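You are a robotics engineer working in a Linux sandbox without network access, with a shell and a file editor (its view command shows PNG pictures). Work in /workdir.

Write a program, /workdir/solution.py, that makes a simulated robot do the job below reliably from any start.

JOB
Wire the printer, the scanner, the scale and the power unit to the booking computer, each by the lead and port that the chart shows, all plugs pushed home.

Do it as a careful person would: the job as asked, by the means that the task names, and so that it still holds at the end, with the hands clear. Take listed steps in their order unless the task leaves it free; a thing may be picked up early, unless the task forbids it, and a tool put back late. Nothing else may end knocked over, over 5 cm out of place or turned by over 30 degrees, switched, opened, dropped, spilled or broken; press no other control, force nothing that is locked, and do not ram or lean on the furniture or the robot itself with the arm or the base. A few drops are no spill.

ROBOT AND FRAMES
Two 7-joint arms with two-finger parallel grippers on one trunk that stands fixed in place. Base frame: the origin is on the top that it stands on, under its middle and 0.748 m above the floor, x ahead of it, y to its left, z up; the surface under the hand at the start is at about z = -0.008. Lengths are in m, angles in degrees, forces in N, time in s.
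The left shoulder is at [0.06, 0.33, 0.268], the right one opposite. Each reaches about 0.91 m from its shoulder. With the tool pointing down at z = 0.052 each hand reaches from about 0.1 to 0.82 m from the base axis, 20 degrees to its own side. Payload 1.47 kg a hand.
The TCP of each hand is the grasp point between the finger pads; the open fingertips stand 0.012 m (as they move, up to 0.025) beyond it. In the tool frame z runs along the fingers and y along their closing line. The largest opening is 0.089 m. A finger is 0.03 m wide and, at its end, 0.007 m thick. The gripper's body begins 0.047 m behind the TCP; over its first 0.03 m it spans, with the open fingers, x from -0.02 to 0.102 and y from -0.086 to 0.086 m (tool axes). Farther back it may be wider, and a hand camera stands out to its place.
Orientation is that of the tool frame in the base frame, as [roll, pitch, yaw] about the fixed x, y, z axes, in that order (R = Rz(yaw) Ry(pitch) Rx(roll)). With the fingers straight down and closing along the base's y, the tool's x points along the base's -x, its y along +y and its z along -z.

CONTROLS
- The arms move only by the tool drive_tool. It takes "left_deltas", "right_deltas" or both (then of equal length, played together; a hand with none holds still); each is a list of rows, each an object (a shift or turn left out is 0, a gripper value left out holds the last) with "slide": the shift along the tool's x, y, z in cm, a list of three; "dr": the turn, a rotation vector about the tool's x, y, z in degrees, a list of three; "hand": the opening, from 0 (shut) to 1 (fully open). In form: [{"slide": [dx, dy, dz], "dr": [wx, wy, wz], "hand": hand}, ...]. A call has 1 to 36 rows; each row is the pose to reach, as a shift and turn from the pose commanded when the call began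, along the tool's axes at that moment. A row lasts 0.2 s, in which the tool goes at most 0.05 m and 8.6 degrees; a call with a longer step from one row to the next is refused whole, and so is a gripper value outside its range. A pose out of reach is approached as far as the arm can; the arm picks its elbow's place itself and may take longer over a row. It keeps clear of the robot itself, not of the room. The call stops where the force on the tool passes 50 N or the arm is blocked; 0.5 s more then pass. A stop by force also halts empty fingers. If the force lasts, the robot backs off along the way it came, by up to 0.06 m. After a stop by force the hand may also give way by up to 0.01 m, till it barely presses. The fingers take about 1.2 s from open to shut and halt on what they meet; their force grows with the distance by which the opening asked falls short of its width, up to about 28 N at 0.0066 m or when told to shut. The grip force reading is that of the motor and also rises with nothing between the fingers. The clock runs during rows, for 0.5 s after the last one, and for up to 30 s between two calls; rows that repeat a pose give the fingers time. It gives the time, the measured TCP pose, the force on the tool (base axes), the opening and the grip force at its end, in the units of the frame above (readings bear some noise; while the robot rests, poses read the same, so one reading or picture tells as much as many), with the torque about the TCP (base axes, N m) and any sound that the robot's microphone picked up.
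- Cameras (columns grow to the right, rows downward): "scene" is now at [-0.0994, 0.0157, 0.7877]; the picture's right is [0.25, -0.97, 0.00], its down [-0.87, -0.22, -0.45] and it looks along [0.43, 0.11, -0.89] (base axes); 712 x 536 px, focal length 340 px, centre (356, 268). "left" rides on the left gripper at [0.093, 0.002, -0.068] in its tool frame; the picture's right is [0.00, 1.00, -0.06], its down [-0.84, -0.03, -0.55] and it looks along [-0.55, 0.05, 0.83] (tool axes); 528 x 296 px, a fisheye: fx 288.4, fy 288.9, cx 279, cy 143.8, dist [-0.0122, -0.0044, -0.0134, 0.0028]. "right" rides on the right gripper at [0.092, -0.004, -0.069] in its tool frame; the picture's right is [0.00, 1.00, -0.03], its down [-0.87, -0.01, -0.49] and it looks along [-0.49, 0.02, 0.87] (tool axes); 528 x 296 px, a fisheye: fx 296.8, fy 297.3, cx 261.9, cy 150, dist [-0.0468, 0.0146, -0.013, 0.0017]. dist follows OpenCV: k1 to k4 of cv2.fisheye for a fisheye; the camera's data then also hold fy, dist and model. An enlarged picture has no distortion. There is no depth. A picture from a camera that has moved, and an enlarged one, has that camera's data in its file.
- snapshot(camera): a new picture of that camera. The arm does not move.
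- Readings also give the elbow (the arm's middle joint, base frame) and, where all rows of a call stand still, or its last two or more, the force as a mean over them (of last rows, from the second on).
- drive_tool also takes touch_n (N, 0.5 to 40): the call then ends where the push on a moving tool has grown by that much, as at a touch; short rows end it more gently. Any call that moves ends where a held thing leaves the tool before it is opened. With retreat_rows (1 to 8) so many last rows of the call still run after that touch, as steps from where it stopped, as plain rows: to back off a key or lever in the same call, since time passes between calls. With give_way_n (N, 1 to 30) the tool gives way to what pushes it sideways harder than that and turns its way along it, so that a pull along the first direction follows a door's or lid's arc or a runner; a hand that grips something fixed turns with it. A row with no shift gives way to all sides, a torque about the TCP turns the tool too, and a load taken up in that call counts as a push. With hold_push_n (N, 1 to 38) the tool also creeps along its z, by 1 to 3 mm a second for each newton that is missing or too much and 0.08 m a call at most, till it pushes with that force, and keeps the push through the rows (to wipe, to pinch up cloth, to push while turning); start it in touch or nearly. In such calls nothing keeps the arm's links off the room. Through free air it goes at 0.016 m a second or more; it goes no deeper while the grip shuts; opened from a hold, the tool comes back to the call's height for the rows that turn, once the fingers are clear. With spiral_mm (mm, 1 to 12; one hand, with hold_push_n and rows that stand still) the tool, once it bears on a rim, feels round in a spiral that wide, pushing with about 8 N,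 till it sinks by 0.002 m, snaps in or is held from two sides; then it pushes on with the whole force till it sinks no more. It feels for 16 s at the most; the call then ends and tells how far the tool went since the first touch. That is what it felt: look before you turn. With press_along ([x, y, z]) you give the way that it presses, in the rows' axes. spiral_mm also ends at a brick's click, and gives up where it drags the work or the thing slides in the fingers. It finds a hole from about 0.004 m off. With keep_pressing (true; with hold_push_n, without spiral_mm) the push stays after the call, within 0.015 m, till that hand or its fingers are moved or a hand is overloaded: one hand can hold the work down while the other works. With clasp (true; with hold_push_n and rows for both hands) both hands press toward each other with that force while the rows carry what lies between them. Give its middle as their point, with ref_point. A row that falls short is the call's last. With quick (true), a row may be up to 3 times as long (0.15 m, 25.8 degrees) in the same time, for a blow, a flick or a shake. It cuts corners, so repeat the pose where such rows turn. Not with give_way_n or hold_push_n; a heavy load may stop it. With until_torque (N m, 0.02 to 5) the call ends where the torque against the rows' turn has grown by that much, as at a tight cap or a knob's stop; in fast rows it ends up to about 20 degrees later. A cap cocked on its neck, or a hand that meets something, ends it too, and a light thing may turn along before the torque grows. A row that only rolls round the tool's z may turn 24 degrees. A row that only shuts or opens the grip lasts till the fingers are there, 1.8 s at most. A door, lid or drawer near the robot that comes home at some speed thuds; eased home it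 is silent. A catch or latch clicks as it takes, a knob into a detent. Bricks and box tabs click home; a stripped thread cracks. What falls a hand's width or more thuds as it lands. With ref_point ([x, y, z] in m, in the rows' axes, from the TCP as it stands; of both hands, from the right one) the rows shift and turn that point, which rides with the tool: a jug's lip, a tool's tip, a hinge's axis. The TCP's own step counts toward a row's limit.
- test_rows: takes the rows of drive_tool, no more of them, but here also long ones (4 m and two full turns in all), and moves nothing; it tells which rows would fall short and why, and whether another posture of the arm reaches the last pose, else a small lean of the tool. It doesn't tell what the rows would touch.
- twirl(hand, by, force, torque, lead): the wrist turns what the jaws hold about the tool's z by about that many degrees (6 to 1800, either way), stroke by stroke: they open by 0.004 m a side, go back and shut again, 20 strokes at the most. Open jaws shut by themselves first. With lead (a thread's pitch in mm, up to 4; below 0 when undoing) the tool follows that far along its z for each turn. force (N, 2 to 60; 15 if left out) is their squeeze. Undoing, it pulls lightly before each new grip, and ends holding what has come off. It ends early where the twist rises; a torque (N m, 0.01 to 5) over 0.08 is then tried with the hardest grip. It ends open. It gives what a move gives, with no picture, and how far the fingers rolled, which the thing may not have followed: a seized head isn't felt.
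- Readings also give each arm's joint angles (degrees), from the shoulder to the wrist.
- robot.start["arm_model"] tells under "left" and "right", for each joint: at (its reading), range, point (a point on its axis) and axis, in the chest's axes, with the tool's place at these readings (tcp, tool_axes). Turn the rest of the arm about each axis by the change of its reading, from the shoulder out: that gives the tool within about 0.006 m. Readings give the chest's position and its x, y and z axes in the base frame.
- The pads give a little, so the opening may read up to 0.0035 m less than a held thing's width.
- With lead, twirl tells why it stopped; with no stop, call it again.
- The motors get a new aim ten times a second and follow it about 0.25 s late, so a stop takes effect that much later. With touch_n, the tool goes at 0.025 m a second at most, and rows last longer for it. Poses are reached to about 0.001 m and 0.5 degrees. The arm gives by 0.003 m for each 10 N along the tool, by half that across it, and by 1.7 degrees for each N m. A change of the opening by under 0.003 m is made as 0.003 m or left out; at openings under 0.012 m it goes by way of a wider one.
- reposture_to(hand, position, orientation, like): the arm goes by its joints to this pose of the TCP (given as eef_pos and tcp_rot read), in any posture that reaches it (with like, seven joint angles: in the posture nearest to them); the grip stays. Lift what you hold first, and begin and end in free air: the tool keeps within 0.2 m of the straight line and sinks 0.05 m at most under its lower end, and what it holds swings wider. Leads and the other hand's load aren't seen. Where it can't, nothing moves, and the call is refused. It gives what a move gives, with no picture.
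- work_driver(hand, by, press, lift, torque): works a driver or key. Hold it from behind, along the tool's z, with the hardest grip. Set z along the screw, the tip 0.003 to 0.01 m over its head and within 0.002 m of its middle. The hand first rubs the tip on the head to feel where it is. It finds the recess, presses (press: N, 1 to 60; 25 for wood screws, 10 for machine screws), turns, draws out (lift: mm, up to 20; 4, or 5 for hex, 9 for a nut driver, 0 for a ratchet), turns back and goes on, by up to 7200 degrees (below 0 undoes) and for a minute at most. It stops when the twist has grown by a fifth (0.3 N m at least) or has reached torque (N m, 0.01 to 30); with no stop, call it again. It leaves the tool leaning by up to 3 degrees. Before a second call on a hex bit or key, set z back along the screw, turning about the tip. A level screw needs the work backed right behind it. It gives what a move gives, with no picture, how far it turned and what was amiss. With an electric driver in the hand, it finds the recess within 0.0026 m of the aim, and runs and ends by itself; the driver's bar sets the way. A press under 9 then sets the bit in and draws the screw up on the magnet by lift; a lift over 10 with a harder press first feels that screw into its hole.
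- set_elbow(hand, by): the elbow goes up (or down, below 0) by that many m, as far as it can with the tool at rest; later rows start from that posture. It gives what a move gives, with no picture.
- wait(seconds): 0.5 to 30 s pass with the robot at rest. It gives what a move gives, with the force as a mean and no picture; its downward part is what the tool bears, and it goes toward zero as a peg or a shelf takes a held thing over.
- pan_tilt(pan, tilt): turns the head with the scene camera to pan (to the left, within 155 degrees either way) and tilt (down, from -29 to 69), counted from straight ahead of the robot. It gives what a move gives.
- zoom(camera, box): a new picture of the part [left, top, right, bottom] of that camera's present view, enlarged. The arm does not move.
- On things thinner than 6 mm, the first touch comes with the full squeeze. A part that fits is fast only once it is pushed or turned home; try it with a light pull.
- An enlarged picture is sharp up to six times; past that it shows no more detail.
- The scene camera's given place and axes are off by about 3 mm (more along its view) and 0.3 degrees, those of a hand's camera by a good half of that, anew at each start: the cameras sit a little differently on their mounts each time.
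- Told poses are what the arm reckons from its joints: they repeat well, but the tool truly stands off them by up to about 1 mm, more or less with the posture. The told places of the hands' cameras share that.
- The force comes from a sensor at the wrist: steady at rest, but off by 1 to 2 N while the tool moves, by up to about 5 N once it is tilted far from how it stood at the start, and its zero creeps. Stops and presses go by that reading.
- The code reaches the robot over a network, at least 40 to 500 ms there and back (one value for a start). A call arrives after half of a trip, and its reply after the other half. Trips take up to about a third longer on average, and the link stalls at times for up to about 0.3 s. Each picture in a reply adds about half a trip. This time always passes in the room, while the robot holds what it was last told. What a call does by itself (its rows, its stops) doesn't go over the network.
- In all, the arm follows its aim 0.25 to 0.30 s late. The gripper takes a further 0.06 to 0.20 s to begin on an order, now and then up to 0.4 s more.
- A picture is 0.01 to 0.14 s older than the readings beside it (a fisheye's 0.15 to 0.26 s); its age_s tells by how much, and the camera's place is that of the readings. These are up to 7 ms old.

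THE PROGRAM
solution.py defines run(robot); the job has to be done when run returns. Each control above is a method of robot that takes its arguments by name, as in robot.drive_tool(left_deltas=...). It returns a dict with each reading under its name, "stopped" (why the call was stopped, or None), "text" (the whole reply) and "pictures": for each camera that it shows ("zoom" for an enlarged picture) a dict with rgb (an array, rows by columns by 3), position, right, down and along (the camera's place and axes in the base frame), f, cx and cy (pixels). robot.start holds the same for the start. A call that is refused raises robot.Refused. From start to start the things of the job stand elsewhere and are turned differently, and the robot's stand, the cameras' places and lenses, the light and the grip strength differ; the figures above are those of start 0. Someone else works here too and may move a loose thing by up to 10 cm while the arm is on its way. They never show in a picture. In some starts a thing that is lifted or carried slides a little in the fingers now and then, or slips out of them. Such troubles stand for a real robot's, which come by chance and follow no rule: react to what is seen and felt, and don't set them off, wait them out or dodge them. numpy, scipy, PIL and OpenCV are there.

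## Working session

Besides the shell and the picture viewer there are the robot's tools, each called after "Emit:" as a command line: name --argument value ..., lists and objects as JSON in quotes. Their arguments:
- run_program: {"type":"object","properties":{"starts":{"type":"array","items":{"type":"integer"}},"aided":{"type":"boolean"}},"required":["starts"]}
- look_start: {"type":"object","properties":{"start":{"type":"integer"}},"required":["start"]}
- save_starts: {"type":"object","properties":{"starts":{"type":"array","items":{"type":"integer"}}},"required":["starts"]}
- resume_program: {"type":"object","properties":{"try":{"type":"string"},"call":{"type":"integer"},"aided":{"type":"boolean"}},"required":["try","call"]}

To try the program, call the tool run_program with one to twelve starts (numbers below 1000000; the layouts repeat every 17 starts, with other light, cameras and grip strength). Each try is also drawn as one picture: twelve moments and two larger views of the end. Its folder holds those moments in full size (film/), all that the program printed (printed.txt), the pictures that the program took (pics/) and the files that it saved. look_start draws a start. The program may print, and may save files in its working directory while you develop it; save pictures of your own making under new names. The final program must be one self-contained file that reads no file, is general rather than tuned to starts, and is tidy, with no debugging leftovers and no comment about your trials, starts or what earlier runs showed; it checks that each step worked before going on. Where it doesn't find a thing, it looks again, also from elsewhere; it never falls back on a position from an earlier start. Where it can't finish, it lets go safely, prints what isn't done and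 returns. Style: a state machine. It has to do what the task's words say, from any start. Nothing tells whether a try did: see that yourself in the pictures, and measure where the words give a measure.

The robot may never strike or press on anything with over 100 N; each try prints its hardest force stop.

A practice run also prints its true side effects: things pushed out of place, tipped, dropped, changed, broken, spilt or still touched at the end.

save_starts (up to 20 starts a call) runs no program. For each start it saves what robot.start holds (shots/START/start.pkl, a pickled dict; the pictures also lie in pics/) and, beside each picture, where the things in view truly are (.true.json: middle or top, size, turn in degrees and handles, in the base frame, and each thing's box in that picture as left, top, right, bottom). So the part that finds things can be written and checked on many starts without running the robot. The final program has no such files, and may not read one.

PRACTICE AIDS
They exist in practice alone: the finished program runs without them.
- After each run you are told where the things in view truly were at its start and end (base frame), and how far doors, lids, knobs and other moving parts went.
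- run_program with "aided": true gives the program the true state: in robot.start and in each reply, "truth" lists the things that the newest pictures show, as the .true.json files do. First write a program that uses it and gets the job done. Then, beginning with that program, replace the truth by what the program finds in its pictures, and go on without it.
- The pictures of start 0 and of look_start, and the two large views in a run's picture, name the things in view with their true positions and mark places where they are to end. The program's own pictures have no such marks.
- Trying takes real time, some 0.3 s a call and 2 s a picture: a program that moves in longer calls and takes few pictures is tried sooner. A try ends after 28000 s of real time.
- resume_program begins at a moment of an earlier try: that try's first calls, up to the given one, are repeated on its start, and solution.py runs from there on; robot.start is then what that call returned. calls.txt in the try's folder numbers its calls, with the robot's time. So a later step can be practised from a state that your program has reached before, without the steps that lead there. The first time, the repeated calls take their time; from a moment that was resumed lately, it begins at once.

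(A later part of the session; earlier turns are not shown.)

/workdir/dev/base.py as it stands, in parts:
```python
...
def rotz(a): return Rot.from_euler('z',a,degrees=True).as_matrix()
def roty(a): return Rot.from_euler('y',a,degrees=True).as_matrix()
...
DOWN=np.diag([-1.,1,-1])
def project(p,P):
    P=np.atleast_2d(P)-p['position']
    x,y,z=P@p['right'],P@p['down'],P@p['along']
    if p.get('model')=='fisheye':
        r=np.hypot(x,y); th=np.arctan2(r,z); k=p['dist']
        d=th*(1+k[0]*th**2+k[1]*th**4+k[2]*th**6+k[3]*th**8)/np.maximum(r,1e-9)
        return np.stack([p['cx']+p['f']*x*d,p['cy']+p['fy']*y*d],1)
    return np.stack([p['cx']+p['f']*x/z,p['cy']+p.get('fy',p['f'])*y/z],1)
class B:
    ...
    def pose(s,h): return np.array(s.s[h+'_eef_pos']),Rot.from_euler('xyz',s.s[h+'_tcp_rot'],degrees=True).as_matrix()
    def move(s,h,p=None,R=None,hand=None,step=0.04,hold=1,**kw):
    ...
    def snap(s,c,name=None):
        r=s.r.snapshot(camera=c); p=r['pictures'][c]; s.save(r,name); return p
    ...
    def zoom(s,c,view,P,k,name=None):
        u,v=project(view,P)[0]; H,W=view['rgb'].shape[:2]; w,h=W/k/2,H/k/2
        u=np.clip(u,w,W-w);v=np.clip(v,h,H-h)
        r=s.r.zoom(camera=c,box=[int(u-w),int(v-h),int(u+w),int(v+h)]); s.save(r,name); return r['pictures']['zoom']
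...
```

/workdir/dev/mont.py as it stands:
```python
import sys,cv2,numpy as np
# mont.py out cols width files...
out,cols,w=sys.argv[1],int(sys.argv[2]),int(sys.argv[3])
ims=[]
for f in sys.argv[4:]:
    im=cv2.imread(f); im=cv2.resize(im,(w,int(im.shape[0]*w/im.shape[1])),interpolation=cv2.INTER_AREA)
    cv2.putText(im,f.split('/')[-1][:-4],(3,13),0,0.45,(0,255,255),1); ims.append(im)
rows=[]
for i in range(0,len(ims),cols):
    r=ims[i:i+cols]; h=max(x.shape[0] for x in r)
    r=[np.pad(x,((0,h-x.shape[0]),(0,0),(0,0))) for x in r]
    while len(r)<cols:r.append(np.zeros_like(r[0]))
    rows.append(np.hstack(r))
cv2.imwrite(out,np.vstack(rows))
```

View /workdir/tmp/a.png

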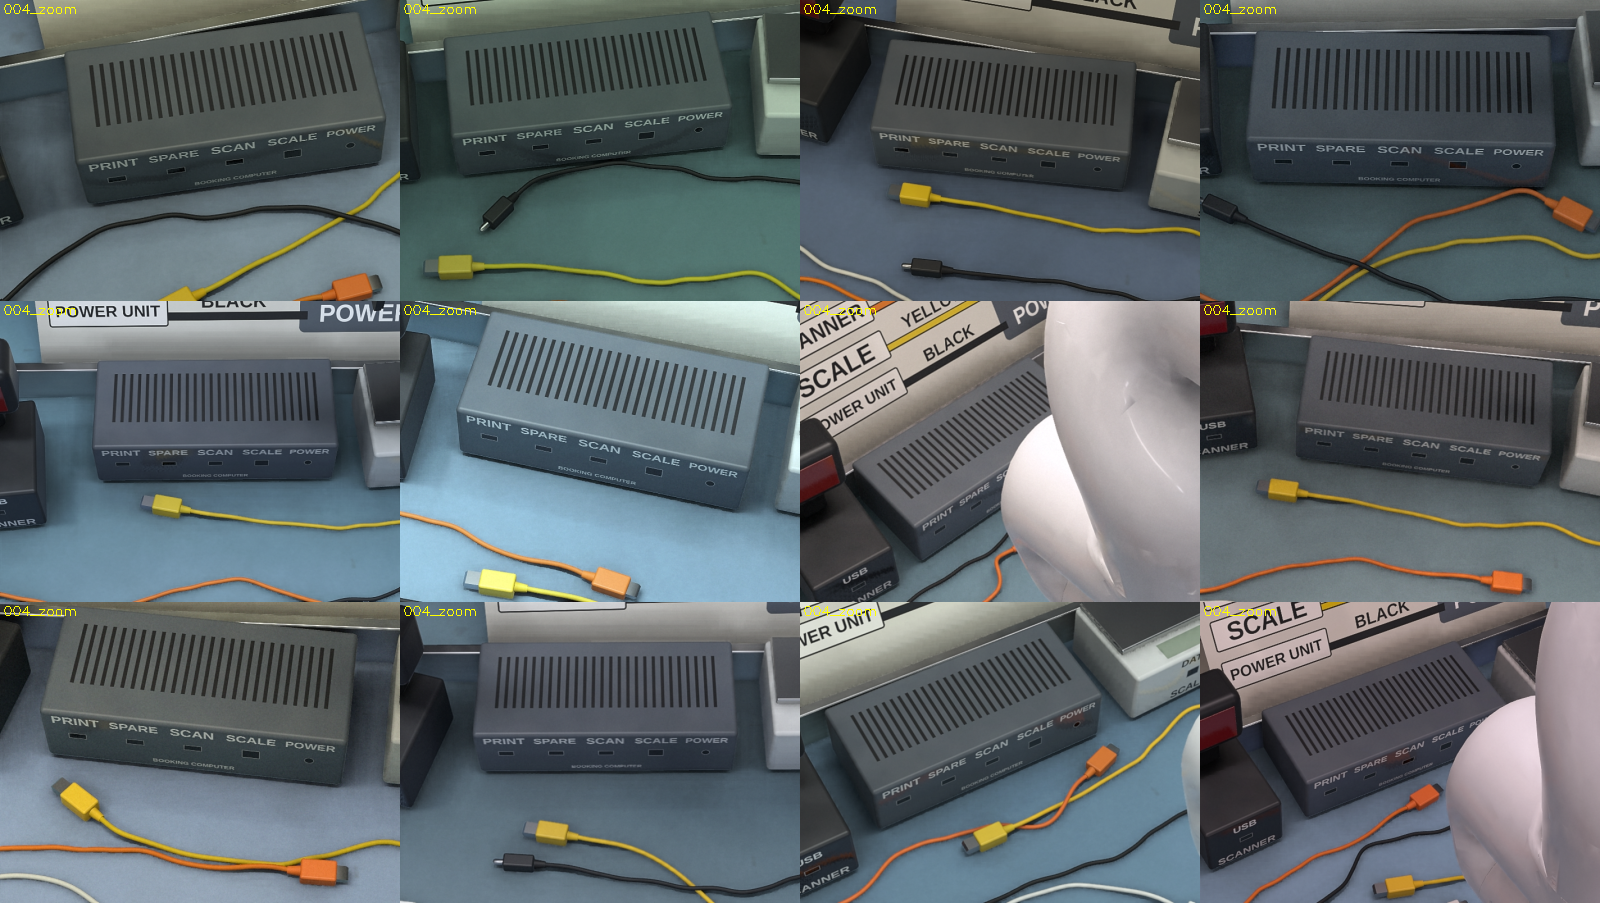

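```bash
cd /workdir; cat >> dev/base.py <<'E'
import json
def load(f):
    p=json.load(open(f[:-4]+'.json')); p={k:(np.array(v) if isinstance(v,list) else v) for k,v in p.items()}
    p['rgb']=cv2.imread(f)[...,::-1].copy(); return p
def rectify(p,o,u,v,ur,vr,res):
    U,V=np.meshgrid(np.arange(ur[0],ur[1],res),np.arange(vr[1],vr[0],-res))
    P=np.array(o)+U[...,None]*u+V[...,None]*v
    uv=project(p,P.reshape(-1,3)).reshape(*U.shape,2).astype(np.float32)-0.5
    return cv2.remap(p['rgb'],uv[...,0],uv[...,1],cv2.INTER_CUBIC)
E
cat > tmp/r1.py <<'E'
import sys; sys.path.insert(0,'dev')
from base import *
P='runs/003_start0/pics/'
out=[]
def grid(im,ur,vr,res):
    im=im.copy()
    for x in np.arange(np.ceil(ur[0]*100),ur[1]*100): 
        c=int(round((x/100-ur[0])/res)); im[:8 if x else 25,c]=(255,0,0); im[::10,c]=(255,0,0)
    for y in np.arange(np.ceil(vr[0]*100)+1,vr[1]*100):
        r=int(round((vr[1]-y/100)/res)); im[r,:8 if y else 25]=(255,0,0); im[r,::10]=(255,0,0)
    return im
def face(f,c,yaw,w,vr=(-0.01,0.08),res=0.0002):
    h=np.radians(yaw+90); n=np.array([np.cos(h),np.sin(h),0]); u=np.array([np.sin(h),-np.cos(h),0])
    return grid(rectify(load(P+f),np.array([*c,-0.008])-0.055*n,u,np.array([0,0,1.]),(-w,w),vr,res),(-w,w),vr,res)
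rows=[face('005_zoom.png',(0.469,0.112),-87,0.15),
 np.maximum.reduce([face(f'0{i}_zoom.png',(0.469,0.112),-87,0.15) for i in (19,20,22)]),
 np.hstack([face('006_zoom.png',(0.454,-0.111),-86,0.08),face('007_zoom.png',(0.403,0.295),-85,0.07)]),
 np.hstack([face('008_zoom.png',(0.442,0.469),-54,0.08,(-0.01,.11)),face('009_zoom.png',(0.457,-0.296),-73,0.07,(-0.01,.11))])]
cv2.imwrite('tmp/a.png',np.vstack([r[:,:1500] for r in rows])[...,::-1])
E
python3 tmp/r1.py
```

```text
(no output)
```

View /workdir/tmp/a.png

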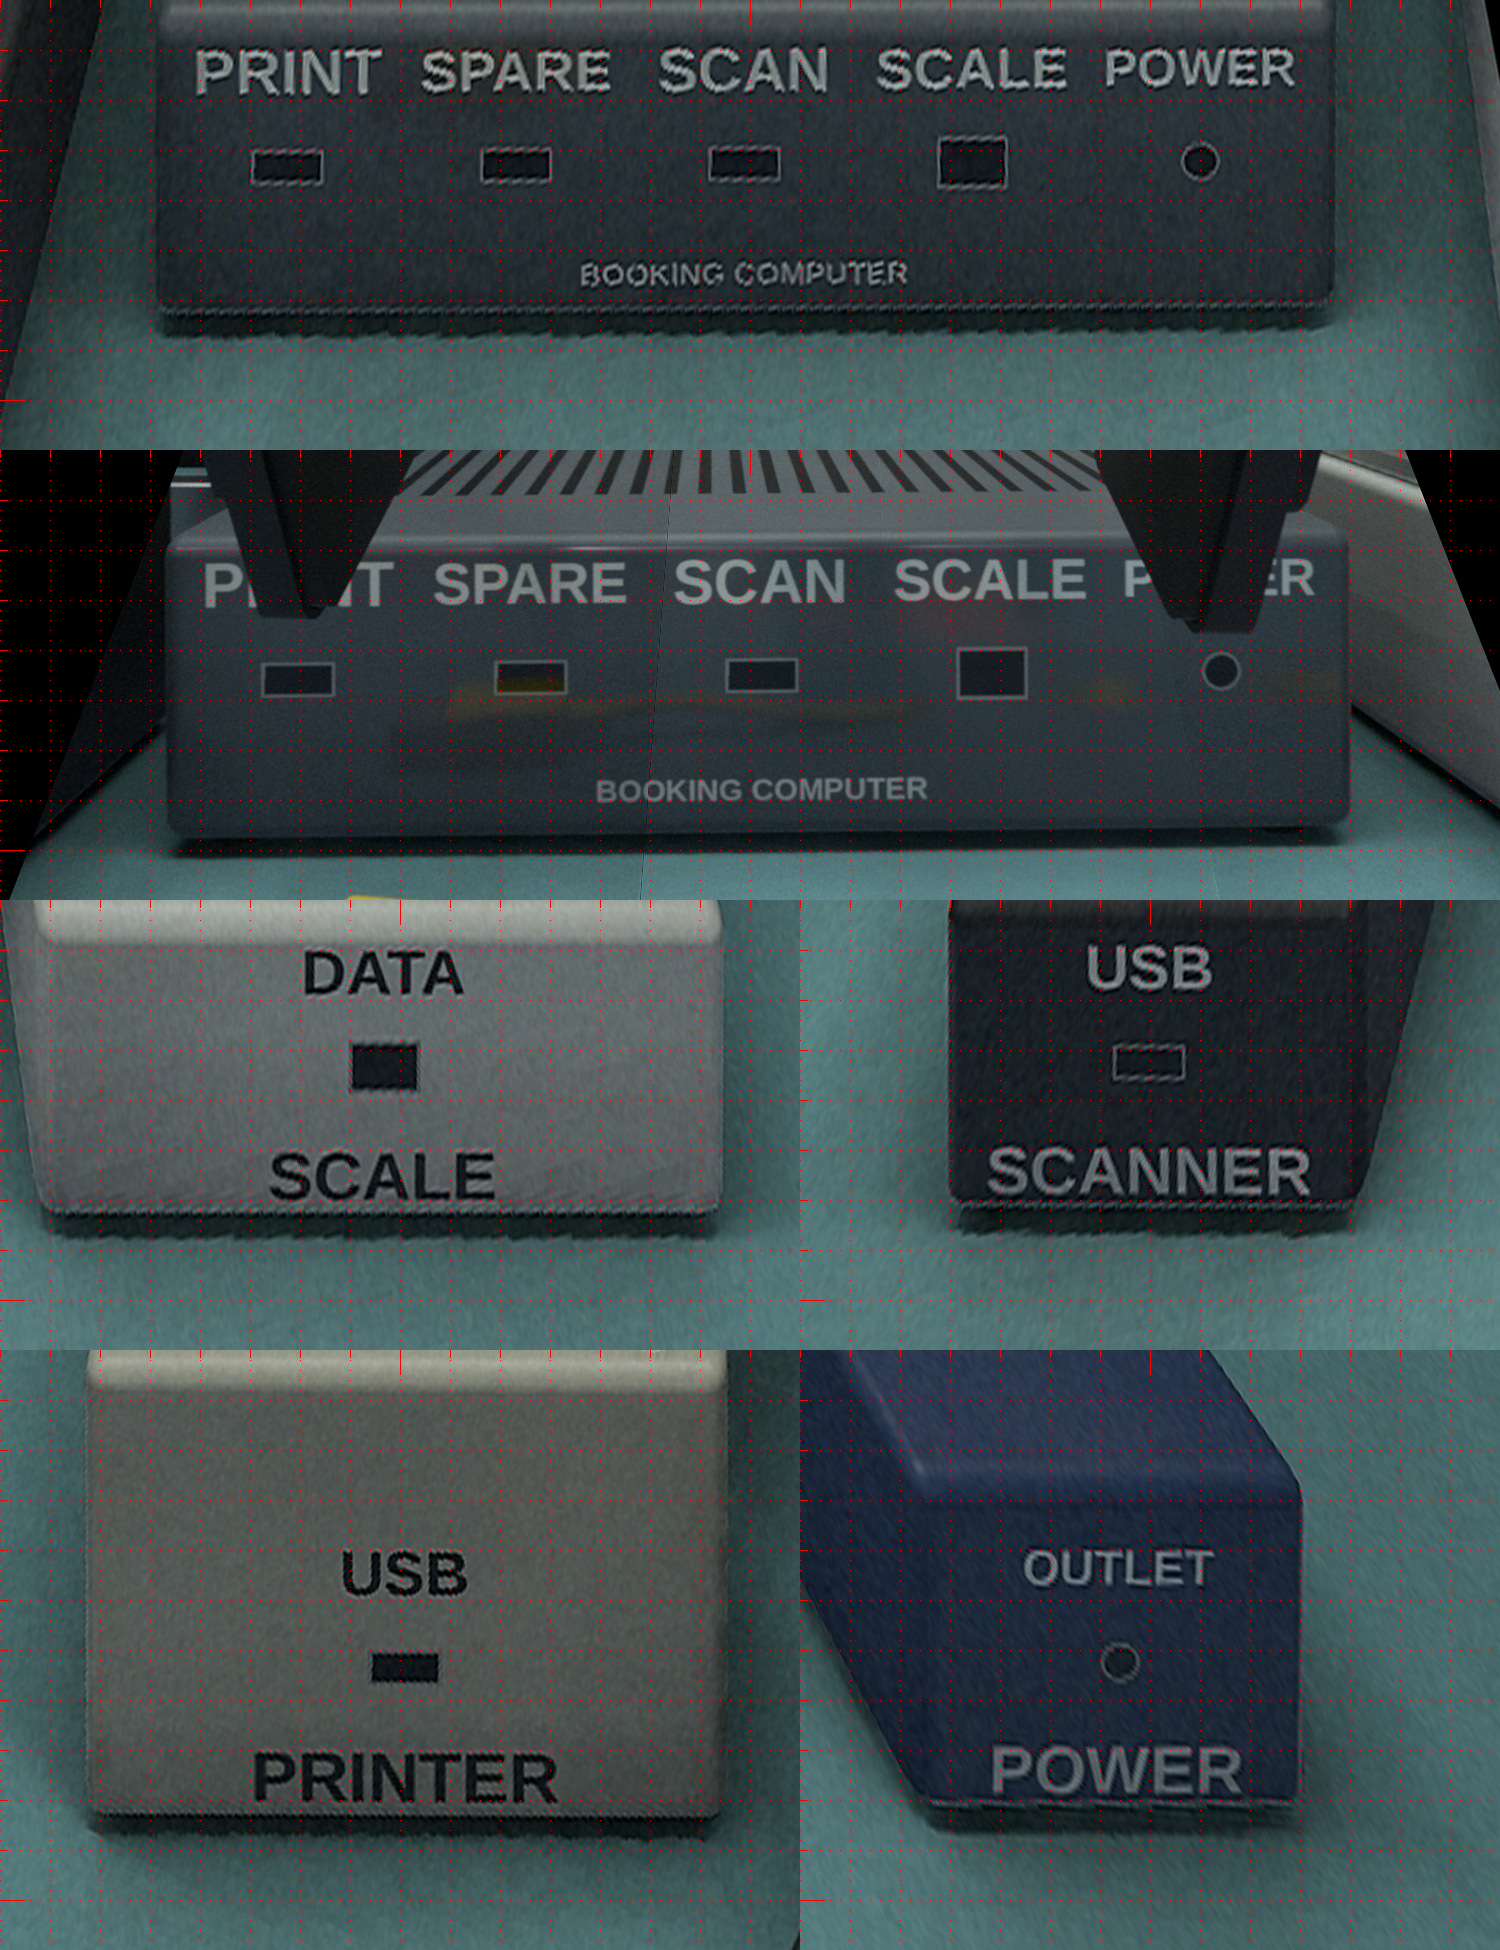

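```bash
cd /workdir; cat > tmp/r2.py <<'E'
import sys; sys.path.insert(0,'dev')
from base import *
P='runs/003_start0/pics/'
def grid(im,ur,vr,res):
    im=im.copy()
    for x in np.arange(np.ceil(ur[0]*200),ur[1]*200): 
        c=int(round((x/200-ur[0])/res)); im[:8 if x else 25,c]=(255,0,0); im[::5,c]=(255,0,0)
    for y in np.arange(np.ceil(vr[0]*200)+1,vr[1]*200):
        r=int(round((vr[1]-y/200)/res)); im[r,:8 if y else 25]=(255,0,0); im[r,::5]=(255,0,0)
    return im
def top(f,c,yaw,h):
    a=np.radians(yaw+90); u=np.array([np.cos(a),np.sin(a),0]); v=np.array([-np.sin(a),np.cos(a),0])
    return grid(rectify(load(P+f),np.array([*c,-0.008+h]),u,v,(-.035,.035),(-.02,.02),1e-4),(-.035,.035),(-.02,.02),1e-4)[:400,:700]
cv2.imwrite('tmp/a.png',np.vstack([np.hstack([top('026_zoom.png',(0.259,0.104),-110,.011),top('029_zoom.png',(0.302,0.031),-173,.011)]),np.hstack([top('033_zoom.png',(0.335,-0.239),175,.014),top('036_zoom.png',(0.287,-0.236),-128,.013)])])[...,::-1])
E
python3 tmp/r2.py
cat dev/base.py > solution.py; cat >> solution.py <<'E'
def show(r,names):
    for t in r['truth']:
        if any(n in t['name'] for n in names) and 'lead' not in t['name']: print('   ',t['name'],t['centre'],t.get('yaw'),t.get('tilt'))
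def run(robot):
    b=B(robot); h='right'
    b.move('left',[0.3,0.45,0.4])
    b.move(h,[0.27,-0.06,0.06],DOWN)
    for g in (1,0.5,0.35,0.2,0.0):
        b.move(h,[0.27,-0.06,0.025],DOWN,hand=g,hold=5)
        r=b.move(h,[0.27,-0.06,0.0],DOWN,step=0.001,touch_n=3,hold=0); print(r['text'][:200].replace('\n',';'))
    b.move(h,[0.27,-0.06,0.06],DOWN,hand=0.4,hold=4)
    R=rotz(-83)@DOWN; d=rotz(-83)[:,0]
    p=np.array([0.302,0.031,0])-0.004*d
    b.move(h,p+[0,0,0.06],R)
    b.snap(h)
    b.move(h,p+[0,0,0.018],R,step=0.01)
    b.snap(h)
    r=b.move(h,p+[0,0,0.018],R,hand=0,hold=5); print(r['right_grip_force'])
    v=b.snap(h)
    b.move(h,p+[0,0,0.052],R,step=0.01)
    R=rotz(3)@DOWN; n=rotz(3)[:,0]; port=np.array([0.4141,0.1091,0.018+0.034-0.0055])
    b.move(h,port-0.05*n,R,step=0.01)
    v=b.snap(h); b.zoom(h,v,port-0.04*n-[0,0,0.02],2.5)
    v=b.snap('scene'); b.zoom('scene',v,port,4)
    show(robot.snapshot(camera=h),['orange','comp'])
    b.move(h,port-0.032*n,R,step=0.01)
    for i in range(20):
        r=b.move(h,port-(0.031-0.001*i)*n,R,hold=2); print(i,[l for l in r['text'].split('\n') if not l.startswith(('left','right','chest','head','time'))])
        if abs(r['right_ft_force'][0])>30: break
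    show(robot.snapshot(camera=h),['orange','comp'])
E
```

```text
(no output)
```

Emit:
run_program --starts '[0]' --aided true

```text
start 0: the program ran to its end; ended at 78 s after 48 calls; force stops 0; side effects: desk orange lead b is still touched; picture: runs/006_start0/film.png
truly, at the start (base frame, m): white lead middle [0.203, 0.299, -0.005]; white plug middle [0.209, 0.526, -0.003], turned -9.0 degrees; white plug middle [0.259, 0.104, -0.003], turned -110.0 degrees; orange lead middle [0.247, 0.225, -0.004]; orange plug middle [0.299, 0.388, -0.003], turned -63.0 degrees; orange plug middle [0.302, 0.031, -0.003], turned -173.0 degrees; yellow lead middle [0.353, -0.036, -0.005]; yellow plug middle [0.37, 0.167, -0.001], turned -5.0 degrees; yellow plug middle [0.335, -0.239, -0.001], turned 175.0 degrees; black lead middle [0.161, -0.043, -0.005]; black plug middle [0.144, 0.191, -0.002], turned -8.0 degrees; black plug middle [0.287, -0.236, -0.002], turned -128.0 degrees; desk scanner middle [0.403, 0.295, 0.075], turned -85.0 degrees; desk scale middle [0.454, -0.111, 0.027], turned -86.0 degrees; booking computer middle [0.469, 0.112, 0.024], turned -87.0 degrees; waybill printer middle [0.442, 0.469, 0.047], turned -54.0 degrees
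truly, at the end (base frame, m): white lead middle [0.199, 0.298, -0.005]; white plug middle [0.209, 0.526, -0.003], turned -9.0 degrees; white plug middle [0.259, 0.1, -0.003], turned -114.0 degrees; orange lead middle [0.271, 0.217, 0.0]; orange plug middle [0.299, 0.391, -0.003], turned -45.0 degrees; orange plug middle [0.402, 0.109, 0.027], turned -87.0 degrees; yellow lead middle [0.353, -0.036, -0.005]; yellow plug middle [0.37, 0.167, -0.001], turned -5.0 degrees; yellow plug middle [0.335, -0.239, -0.001], turned 175.0 degrees; black lead middle [0.161, -0.043, -0.005]; black plug middle [0.144, 0.191, -0.002], turned -8.0 degrees; black plug middle [0.287, -0.236, -0.002], turned -128.0 degrees; booking computer middle [0.475, 0.11, 0.025], turned -89.0 degrees; desk scanner middle [0.403, 0.295, 0.075], turned -85.0 degrees; desk scale middle [0.454, -0.111, 0.027], turned -86.0 degrees; wiring chart middle [0.637, 0.001, 0.124], turned -87.0 degrees
65] -> [0.3887, 0.1078, 0.0475] [179.8, 0.2, -176.9] [-4.2, -1.7, 9.5] 0.018 None [32.0, 30.8, 22.9, 109.7, -17.2, 42.6, -118.4] []
6 []
move right [0.3901 0.1078 0.0465] -> [0.3889, 0.1082, 0.0478] [-179.6, -0.2, -177.3] [-7.2, -3.8, 12.8] 0.018 None [32.2, 31.2, 22.8, 108.7, -17.0, 43.9, -118.1] []
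7 []
move right [0.3911 0.1079 0.0465] -> [0.389, 0.1077, 0.0474] [-180.0, 0.1, -176.7] [-9.5, -4.9, 15.0] 0.018 None [31.9, 31.0, 23.0, 109.4, -17.2, 42.9, -118.6] []
8 []
move right [0.3921 0.1079 0.0465] -> [0.3913, 0.108, 0.0468] [-179.8, -0.2, -177.1] [-11.6, -5.5, 15.4] 0.018 None [31.9, 31.4, 22.9, 108.7, -17.1, 43.4, -118.5] []
9 []
move right [0.3931 0.108  0.0465] -> [0.3916, 0.1077, 0.0462] [-180.0, -0.2, -177.0] [-14.1, -6.7, 16.1] 0.018 None [31.7, 31.5, 23.0, 108.8, -17.0, 43.2, -118.8] []
10 []
move right [0.3941 0.1081 0.0465] -> [0.392, 0.108, 0.0456] [-179.9, -0.5, -177.0] [-16.5, -7.6, 15.9] 0.018 None [31.7, 31.8, 23.0, 108.5, -17.0, 43.6, -118.9] []
11 []
move right [0.3951 0.1081 0.0465] -> [0.3921, 0.1079, 0.0449] [-179.7, -0.2, -176.8] [-20.1, -7.9, 15.4] 0.018 None [31.9, 31.8, 22.9, 108.4, -17.4, 43.5, -118.7] []
12 []
move right [0.3961 0.1082 0.0465] -> [0.3946, 0.1091, 0.0438] [-179.9, -0.3, -176.8] [-20.7, -6.8, 13.2] 0.018 None [31.7, 32.3, 22.9, 107.9, -17.3, 43.5, -119.1] []
13 []
move right [0.3971 0.1082 0.0465] -> [0.3989, 0.1103, 0.0431] [179.2, 0.0, -176.8] [-11.9, 5.8, -1.0] 0.018 None [31.3, 32.4, 22.9, 108.1, -17.3, 42.2, -119.4] []
14 []
move right [0.3981 0.1083 0.0465] -> [0.399, 0.1064, 0.0433] [179.8, -0.2, -176.9] [-10.9, 3.2, -3.7] 0.018 None [31.2, 32.3, 22.8, 108.1, -17.3, 43.0, -119.5] []
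15 []
move right [0.3991 0.1083 0.0465] -> [0.3988, 0.1055, 0.0432] [-179.5, -0.3, -177.4] [-10.1, 1.8, -8.9] 0.018 None [31.6, 32.4, 22.6, 107.6, -17.4, 43.9, -118.9] []
16 []
move right [0.4001 0.1084 0.0465] -> [0.3989, 0.1058, 0.0445] [-179.8, -0.4, -176.9] [-11.8, -1.9, -8.6] 0.018 None [31.2, 32.3, 22.8, 107.7, -17.2, 43.9, -119.6] []
17 []
move right [0.4011 0.1084 0.0465] -> [0.3989, 0.1078, 0.045] [-179.7, -0.4, -177.0] [-15.2, -3.3, -9.6] 0.018 None [31.5, 32.5, 22.8, 107.3, -17.3, 44.1, -119.3] []
18 []
move right [0.4021 0.1085 0.0465] -> [0.3991, 0.1083, 0.0453] [-179.7, -0.2, -176.9] [-19.6, -5.0, -9.5] 0.018 None [31.6, 32.5, 22.8, 107.3, -17.5, 44.0, -119.1] []
19 []
    orange plug [0.299, 0.391, -0.003] -45.0 90
    orange plug [0.402, 0.109, 0.027] -87.0 97
    booking computer [0.475, 0.11, 0.025] -89.0 1
```

View /workdir/tmp/a.png

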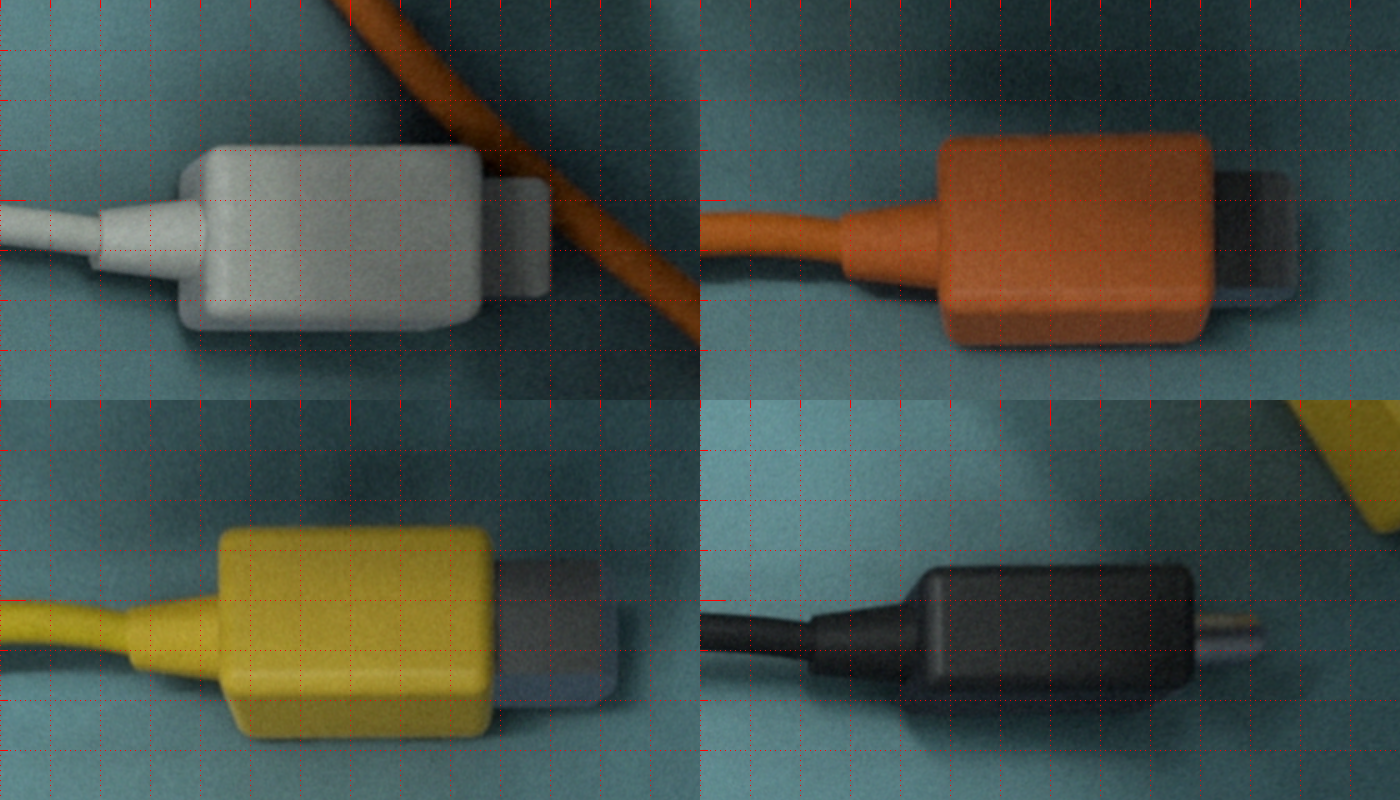

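```bash
cd /workdir; grep -v '^time_s' runs/006_start0/printed.txt | sed 's/move right //; s/\[[-0-9., ]*\] \[\]$//' | head -42 | cut -c1-260; P=runs/006_start0/pics; ls $P | grep png | tr '\n' ' '; python3 dev/mont.py tmp/a.png 3 528 $(ls $P/*.png | tail -n +4)
```

```text
move left [0.3  0.45 0.4 ] -> [0.2999, 0.4505, 0.3995] [-179.9, 0.0, -179.9] [0.2, -0.2, -0.1] 0.0889 None 
[ 0.27 -0.06  0.06] -> [0.2695, -0.0599, 0.0599] [180.0, 0.0, -180.0] [0.0, -0.2, 0.2] 0.0889 None 
[ 0.27  -0.06   0.025] -> [0.2705, -0.0607, 0.0256] [180.0, 0.0, -180.0] [0.2, -0.1, 0.3] 0.0889 None 
[ 0.27 -0.06  0.  ] -> [0.2701, -0.0595, 0.0039] [180.0, 0.0, -180.0] [0.1, 0.0, 0.0] 0.0889 stopped in row 24 (right hand): the force on the tool changed by as much as was asked; the commanded pose now lies on the row's line, as far along as the tool got 
[ 0.27  -0.06   0.025] -> [0.2701, -0.06, 0.0253] [179.9, 0.1, -180.0] [0.2, -0.2, 0.0] 0.0449 None 
[ 0.27 -0.06  0.  ] -> [0.2706, -0.0597, 0.0156] [180.0, 0.0, -180.0] [0.8, -0.2, 0.3] 0.0449 stopped in row 12 (right hand): the force on the tool changed by as much as was asked; the commanded pose now lies on the row's line, as far along as the tool got 
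[ 0.27  -0.06   0.025] -> [0.2695, -0.0604, 0.0245] [180.0, 0.0, -180.0] [0.3, -0.1, 0.4] 0.0308 None 
[ 0.27 -0.06  0.  ] -> [0.2695, -0.0598, 0.0167] [180.0, 0.0, -180.0] [0.3, -0.1, 0.6] 0.0308 stopped in row 11 (right hand): the force on the tool changed by as much as was asked; the commanded pose now lies on the row's line, as far along as the tool got 
[ 0.27  -0.06   0.025] -> [0.2702, -0.0605, 0.0252] [180.0, 0.1, -180.0] [0.5, 0.3, -0.1] 0.0176 None 
[ 0.27 -0.06  0.  ] -> [0.2704, -0.0601, 0.0171] [180.0, 0.0, -180.0] [-0.1, -0.3, 0.5] 0.0176 stopped in row 11 (right hand): the force on the tool changed by as much as was asked; the commanded pose now lies on the row's line, as far along as the tool got 
[ 0.27  -0.06   0.025] -> [0.2693, -0.0603, 0.0249] [180.0, 0.0, -180.0] [0.4, -0.1, -0.1] 0.0 None 
[ 0.27 -0.06  0.  ] -> [0.2696, -0.06, 0.016] [180.0, 0.0, -180.0] [0.3, -0.1, 0.1] 0.0 stopped in row 11 (right hand): the force on the tool changed by as much as was asked; the commanded pose now lies on the row's line, as far along as the tool got 
[ 0.27 -0.06  0.06] -> [0.2707, -0.0601, 0.06] [180.0, 0.0, -180.0] [0.1, 0.1, -0.1] 0.0361 None 
[0.3015 0.035  0.06  ] -> [0.3011, 0.0354, 0.0599] [-179.8, 0.2, 97.1] [-0.1, -0.4, 0.2] 0.0361 None 
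[0.3015 0.035  0.018 ] -> [0.3018, 0.0348, 0.0183] [179.8, -0.3, 97.2] [0.1, -0.2, 0.0] 0.0361 None 
[0.3015 0.035  0.018 ] -> [0.3021, 0.035, 0.0173] [-179.7, 0.2, 96.5] [0.1, -0.1, 0.0] 0.018 None 
28.0
[0.3015 0.035  0.052 ] -> [0.3004, 0.0351, 0.0522] [179.8, 0.2, 97.0] [0.2, -0.2, -0.3] 0.018 None 
[0.3642 0.1065 0.0465] -> [0.364, 0.107, 0.0471] [179.5, -0.2, -176.7] [0.2, 0.2, -0.2] 0.018 None 
    orange plug [0.3, 0.391, -0.003] -52.0 90
    orange plug [0.368, 0.107, 0.027] -87.0 90
    booking computer [0.469, 0.112, 0.024] -87.0 0
[0.3821 0.1074 0.0465] -> [0.383, 0.1072, 0.0466] [180.0, -0.1, -177.2] [-0.1, 0.2, -0.3] 0.018 None 
[0.3831 0.1075 0.0465] -> [0.3827, 0.1072, 0.0466] [-179.6, 0.5, -176.7] [0.1, 0.0, -0.1] 0.018 None 
0 []
[0.3841 0.1075 0.0465] -> [0.3839, 0.1075, 0.0461] [180.0, -0.1, -177.2] [0.1, 0.3, -0.1] 0.018 None 
1 []
[0.3851 0.1076 0.0465] -> [0.3847, 0.1075, 0.0461] [180.0, -0.1, -177.2] [0.1, 0.1, 0.1] 0.018 None 
2 []
[0.3861 0.1076 0.0465] -> [0.3868, 0.1084, 0.048] [-180.0, 0.0, -176.7] [-0.5, 0.2, 1.5] 0.018 None 
3 []
[0.3871 0.1077 0.0465] -> [0.3868, 0.1084, 0.0478] [179.9, 0.2, -177.0] [-1.2, 0.6, 3.6] 0.018 None 
4 []
[0.3881 0.1077 0.0465] -> [0.3879, 0.1079, 0.0478] [179.7, 0.1, -176.9] [-2.0, 0.7, 5.6] 0.018 None 
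5 []
[0.3891 0.1078 0.0465] -> [0.3887, 0.1078, 0.0475] [179.8, 0.2, -176.9] [-4.2, -1.7, 9.5] 0.018 None 
6 []
[0.3901 0.1078 0.0465] -> [0.3889, 0.1082, 0.0478] [-179.6, -0.2, -177.3] [-7.2, -3.8, 12.8] 0.018 None 
7 []
[0.3911 0.1079 0.0465] -> [0.389, 0.1077, 0.0474] [-180.0, 0.1, -176.7] [-9.5, -4.9, 15.0] 0.018 None 
8 []
[0.3921 0.1079 0.0465] -> [0.3913, 0.108, 0.0468] [-179.8, -0.2, -177.1] [-11.6, -5.5, 15.4] 0.018 None 
000_left.png 000_right.png 000_scene.png 021_right.png 023_right.png 025_right.png 029_right.png 030_zoom.png 031_scene.png 032_zoom.png 033_right.png 060_right.png 
```

View /workdir/tmp/a.png

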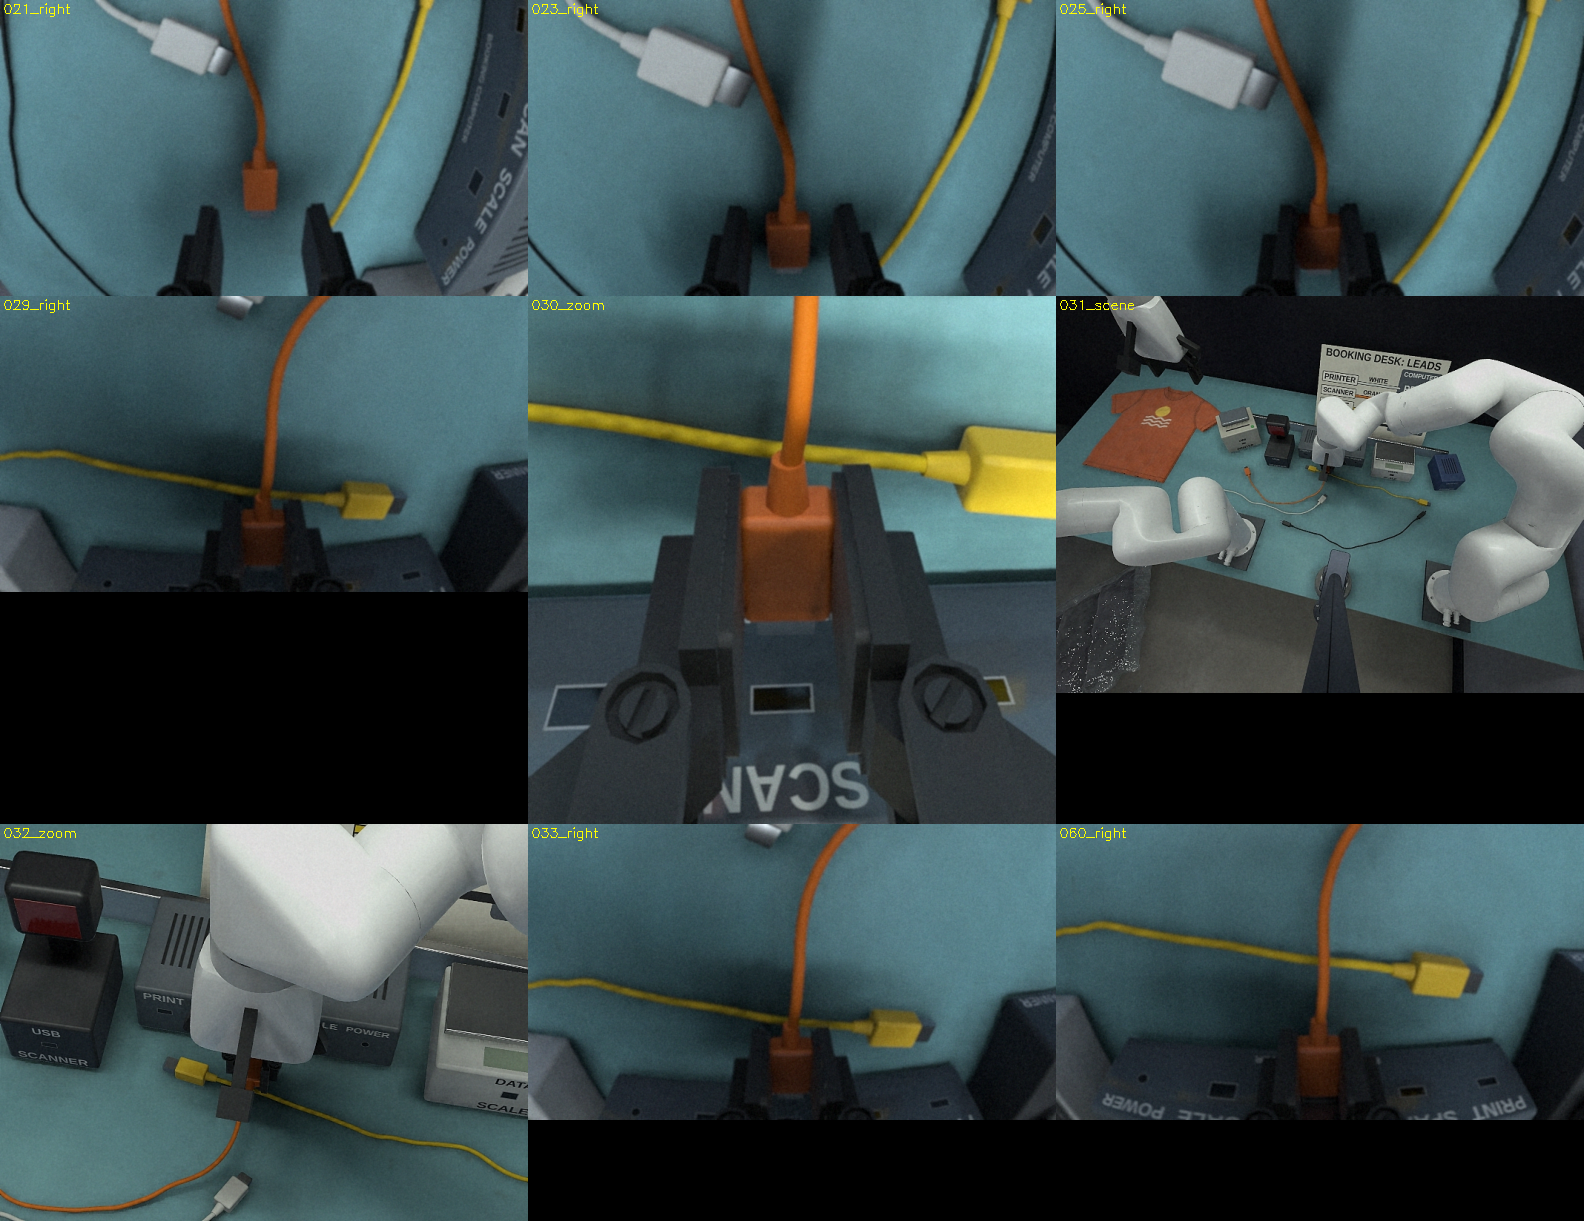

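```bash
cd /workdir; cat >> dev/base.py <<'E'
def extra(r): return [l for l in r['text'].split('\n') if not l.startswith(('left_','right_','chest','head','time','left joints','right joints'))]
class C(B):
    def __init__(s,robot):
        B.__init__(s,robot); s.cmd={h:s.pose(h) for h in('left','right')}
    def move(s,h,p=None,R=None,hand=None,step=0.04,hold=1,quiet=False,**kw):
        p0,R0=s.cmd[h]
        p=p0 if p is None else np.array(p,float)
        if R is None:R=R0
        d=R0.T@(p-p0); w=Rot.from_matrix(R0.T@R).as_rotvec(degrees=True)
        n=int(max(1,np.ceil(np.linalg.norm(d)/step),np.ceil(np.linalg.norm(w)/7.5)))
        if n+hold>36:
            s.move(h,(p+p0)/2,R0@Rot.from_rotvec(w/2,degrees=True).as_matrix(),hand,step,0,True,**kw)
            if s.s['stopped']: print(s.s['stopped']); return s.s
            return s.move(h,p,R,hand,step,hold,quiet,**kw)
        rows=[{'slide':list(d*100*(i+1)/n),'dr':list(w*(i+1)/n)} for i in range(n)]
        rows+=[dict(rows[-1]) for _ in range(hold)]
        if hand is not None:
            for r in rows:r['hand']=hand
        s.s=s.r.drive_tool(**{h+'_deltas':rows},**kw)
        pm,Rm=s.pose(h)
        s.cmd[h]=(pm,Rm) if s.s['stopped'] or 'hold_push_n' in kw else (p,R)
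        if not quiet or s.s['stopped']: print(h[0],np.round(p*1000,1).tolist(),'e',np.round((pm-p)*1000,1).tolist(),np.round(Rot.from_matrix(Rm@R.T).as_rotvec(degrees=True),1).tolist(),'F',s.s[h+'_ft_force'],s.s[h+'_finger_gap'],s.s['stopped'] or '',extra(s.s) or '')
        return s.s
def show(r,names):
    for t in r['truth']:
        if any(n in t['name'] for n in names) and 'lead' not in t['name']: print('   ',t['name'],t['centre'],t.get('yaw'),t.get('tilt'))
E
cat dev/base.py > solution.py; cat >> solution.py <<'E'
def run(robot):
    b=C(robot)
    b.move('left',[0.3,0.4,0.3],DOWN,hand=0)
    for h,name,c,yaw in [('right','computer',(0.469,0.112),3),('right','scale',(0.454,-0.111),4),('right','power',(0.457,-0.296),17),('left','scanner',(0.403,0.295),5),('left','printer',(0.442,0.469),36)]:
        print(name)
        R=rotz(yaw)@roty(-10)@DOWN; n=rotz(yaw)[:,0]; p=np.array([*c,0.045])-0.055*n
        b.move(h,p-0.05*n+[0,0,0.05],R,hand=0,hold=3); print(b.s[h+'_joint angles'])
        b.move(h,p-0.03*n,R)
        for k in (0.02,0.017,0.014,0.011,0.008,0.005): b.move(h,p-k*n,R,step=0.001,hold=2)
        b.move(h,p-0.05*n+[0,0,0.05],R)
        show(robot.snapshot(camera=h),[name])
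E
```

```text
(no output)
```

Emit:
run_program --starts '[0]' --aided true

```text
start 0: the program ran to its end; ended at 95 s after 51 calls; force stops 1, the hardest at 50 N; side effects: none; picture: runs/007_start0/film.png
truly, at the start (base frame, m): white lead middle [0.203, 0.299, -0.005]; white plug middle [0.209, 0.526, -0.003], turned -9.0 degrees; white plug middle [0.259, 0.104, -0.003], turned -110.0 degrees; orange lead middle [0.247, 0.225, -0.004]; orange plug middle [0.299, 0.388, -0.003], turned -63.0 degrees; orange plug middle [0.302, 0.031, -0.003], turned -173.0 degrees; yellow lead middle [0.353, -0.036, -0.005]; yellow plug middle [0.37, 0.167, -0.001], turned -5.0 degrees; yellow plug middle [0.335, -0.239, -0.001], turned 175.0 degrees; black lead middle [0.161, -0.043, -0.005]; black plug middle [0.144, 0.191, -0.002], turned -8.0 degrees; black plug middle [0.287, -0.236, -0.002], turned -128.0 degrees; desk scanner middle [0.403, 0.295, 0.075], turned -85.0 degrees; desk scale middle [0.454, -0.111, 0.027], turned -86.0 degrees; booking computer middle [0.469, 0.112, 0.024], turned -87.0 degrees; waybill printer middle [0.442, 0.469, 0.047], turned -54.0 degrees
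truly, at the end (base frame, m): white lead middle [0.203, 0.299, -0.005]; white plug middle [0.209, 0.526, -0.003], turned -9.0 degrees; white plug middle [0.259, 0.104, -0.003], turned -110.0 degrees; orange lead middle [0.247, 0.225, -0.004]; orange plug middle [0.299, 0.388, -0.003], turned -63.0 degrees; orange plug middle [0.302, 0.031, -0.003], turned -173.0 degrees; yellow lead middle [0.353, -0.036, -0.005]; yellow plug middle [0.37, 0.167, -0.001], turned -5.0 degrees; yellow plug middle [0.335, -0.239, -0.001], turned 175.0 degrees; black lead middle [0.161, -0.043, -0.005]; black plug middle [0.144, 0.191, -0.002], turned -8.0 degrees; black plug middle [0.287, -0.236, -0.002], turned -128.0 degrees; waybill printer middle [0.443, 0.471, 0.047], turned -55.0 degrees; power unit middle [0.467, -0.293, 0.027], turned -73.0 degrees; desk scanner middle [0.414, 0.296, 0.075], turned -85.0 degrees; desk scale middle [0.461, -0.11, 0.027], turned -86.0 degrees
.467, -0.293, 0.027] -73.0 0
scanner
l [298.4, 285.8, 95.0] e [-0.1, 1.0, -0.2] [-0.0, 0.2, 0.2] F [0.1, 0.0, 0.0] 0.0  ['stops so far: 1, the hardest at 50 N']
[52.1, -61.4, -53.3, 175.2, -60.5, 58.6, -122.5]
l [318.3, 287.6, 45.0] e [-0.2, 0.5, -0.3] [0.2, 0.0, 0.1] F [0.3, 0.1, 0.1] 0.0  ['stops so far: 1, the hardest at 50 N']
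l [328.3, 288.5, 45.0] e [0.1, 0.8, -0.7] [0.2, 0.0, 0.1] F [0.2, -0.2, -0.2] 0.0  ['stops so far: 1, the hardest at 50 N']
l [331.3, 288.7, 45.0] e [-2.0, 0.3, -0.7] [0.3, 0.2, 0.2] F [-4.9, 1.2, 2.1] 0.0  ['stops so far: 1, the hardest at 50 N']
l [334.3, 289.0, 45.0] e [-3.9, -0.4, -0.8] [0.2, 0.5, 0.0] F [-7.3, -0.9, 1.8] 0.0  ['stops so far: 1, the hardest at 50 N']
l [337.3, 289.2, 45.0] e [-3.4, -0.6, -0.5] [0.2, 0.4, 0.0] F [-8.0, -0.5, 4.2] 0.0  ['stops so far: 1, the hardest at 50 N']
l [340.2, 289.5, 45.0] e [-3.2, -0.4, -0.9] [0.2, 0.4, 0.0] F [-6.3, -0.9, 1.0] 0.0  ['stops so far: 1, the hardest at 50 N']
l [343.2, 289.8, 45.0] e [-2.8, -0.2, -0.3] [0.2, 0.3, 0.1] F [-6.8, 0.0, 3.5] 0.0  ['stops so far: 1, the hardest at 50 N']
l [298.4, 285.8, 95.0] e [0.2, 0.9, -0.3] [0.2, -0.1, 0.1] F [0.4, -0.2, -0.2] 0.0  ['stops so far: 1, the hardest at 50 N']
    desk scanner [0.414, 0.296, 0.075] -85.0 0
printer
l [357.1, 407.3, 95.0] e [0.0, 0.8, 0.1] [0.4, 0.3, 0.1] F [0.3, -0.2, -0.1] 0.0  ['stops so far: 1, the hardest at 50 N']
[46.4, -48.8, -65.3, 162.3, -65.1, 54.3, -110.4]
l [373.2, 419.0, 45.0] e [0.5, 1.4, 1.1] [0.4, 0.3, 0.1] F [0.1, -0.2, -0.1] 0.0  ['stops so far: 1, the hardest at 50 N']
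l [381.3, 424.9, 45.0] e [-0.1, 1.0, 0.4] [0.4, 0.3, 0.1] F [0.0, -0.4, -0.4] 0.0  ['stops so far: 1, the hardest at 50 N']
l [383.8, 426.7, 45.0] e [-2.3, -1.1, 0.3] [0.2, 0.7, 0.0] F [-7.1, -2.4, 3.1] 0.0  ['stops so far: 1, the hardest at 50 N']
l [386.2, 428.4, 45.0] e [-4.6, -2.7, 0.3] [0.1, 0.8, -0.1] F [-11.4, -4.4, 5.4] 0.0  ['stops so far: 1, the hardest at 50 N']
l [388.6, 430.2, 45.0] e [-5.7, -4.5, -0.2] [-0.1, 0.9, -0.3] F [-13.1, -7.9, 4.5] 0.0  ['stops so far: 1, the hardest at 50 N']
l [391.0, 432.0, 45.0] e [-8.0, -6.3, -0.1] [-0.2, 1.2, -0.2] F [-19.3, -10.7, 8.0] 0.0  ['stops so far: 1, the hardest at 50 N']
l [393.5, 433.7, 45.0] e [-10.3, -7.9, 0.0] [-0.4, 1.6, -0.2] F [-25.6, -13.3, 11.6] 0.0  ['stops so far: 1, the hardest at 50 N']
l [357.1, 407.3, 95.0] e [0.7, 0.9, 0.6] [0.3, -0.0, -0.1] F [0.5, -0.4, -0.2] 0.0  ['stops so far: 1, the hardest at 50 N']
    waybill printer [0.443, 0.471, 0.047] -55.0 0
```

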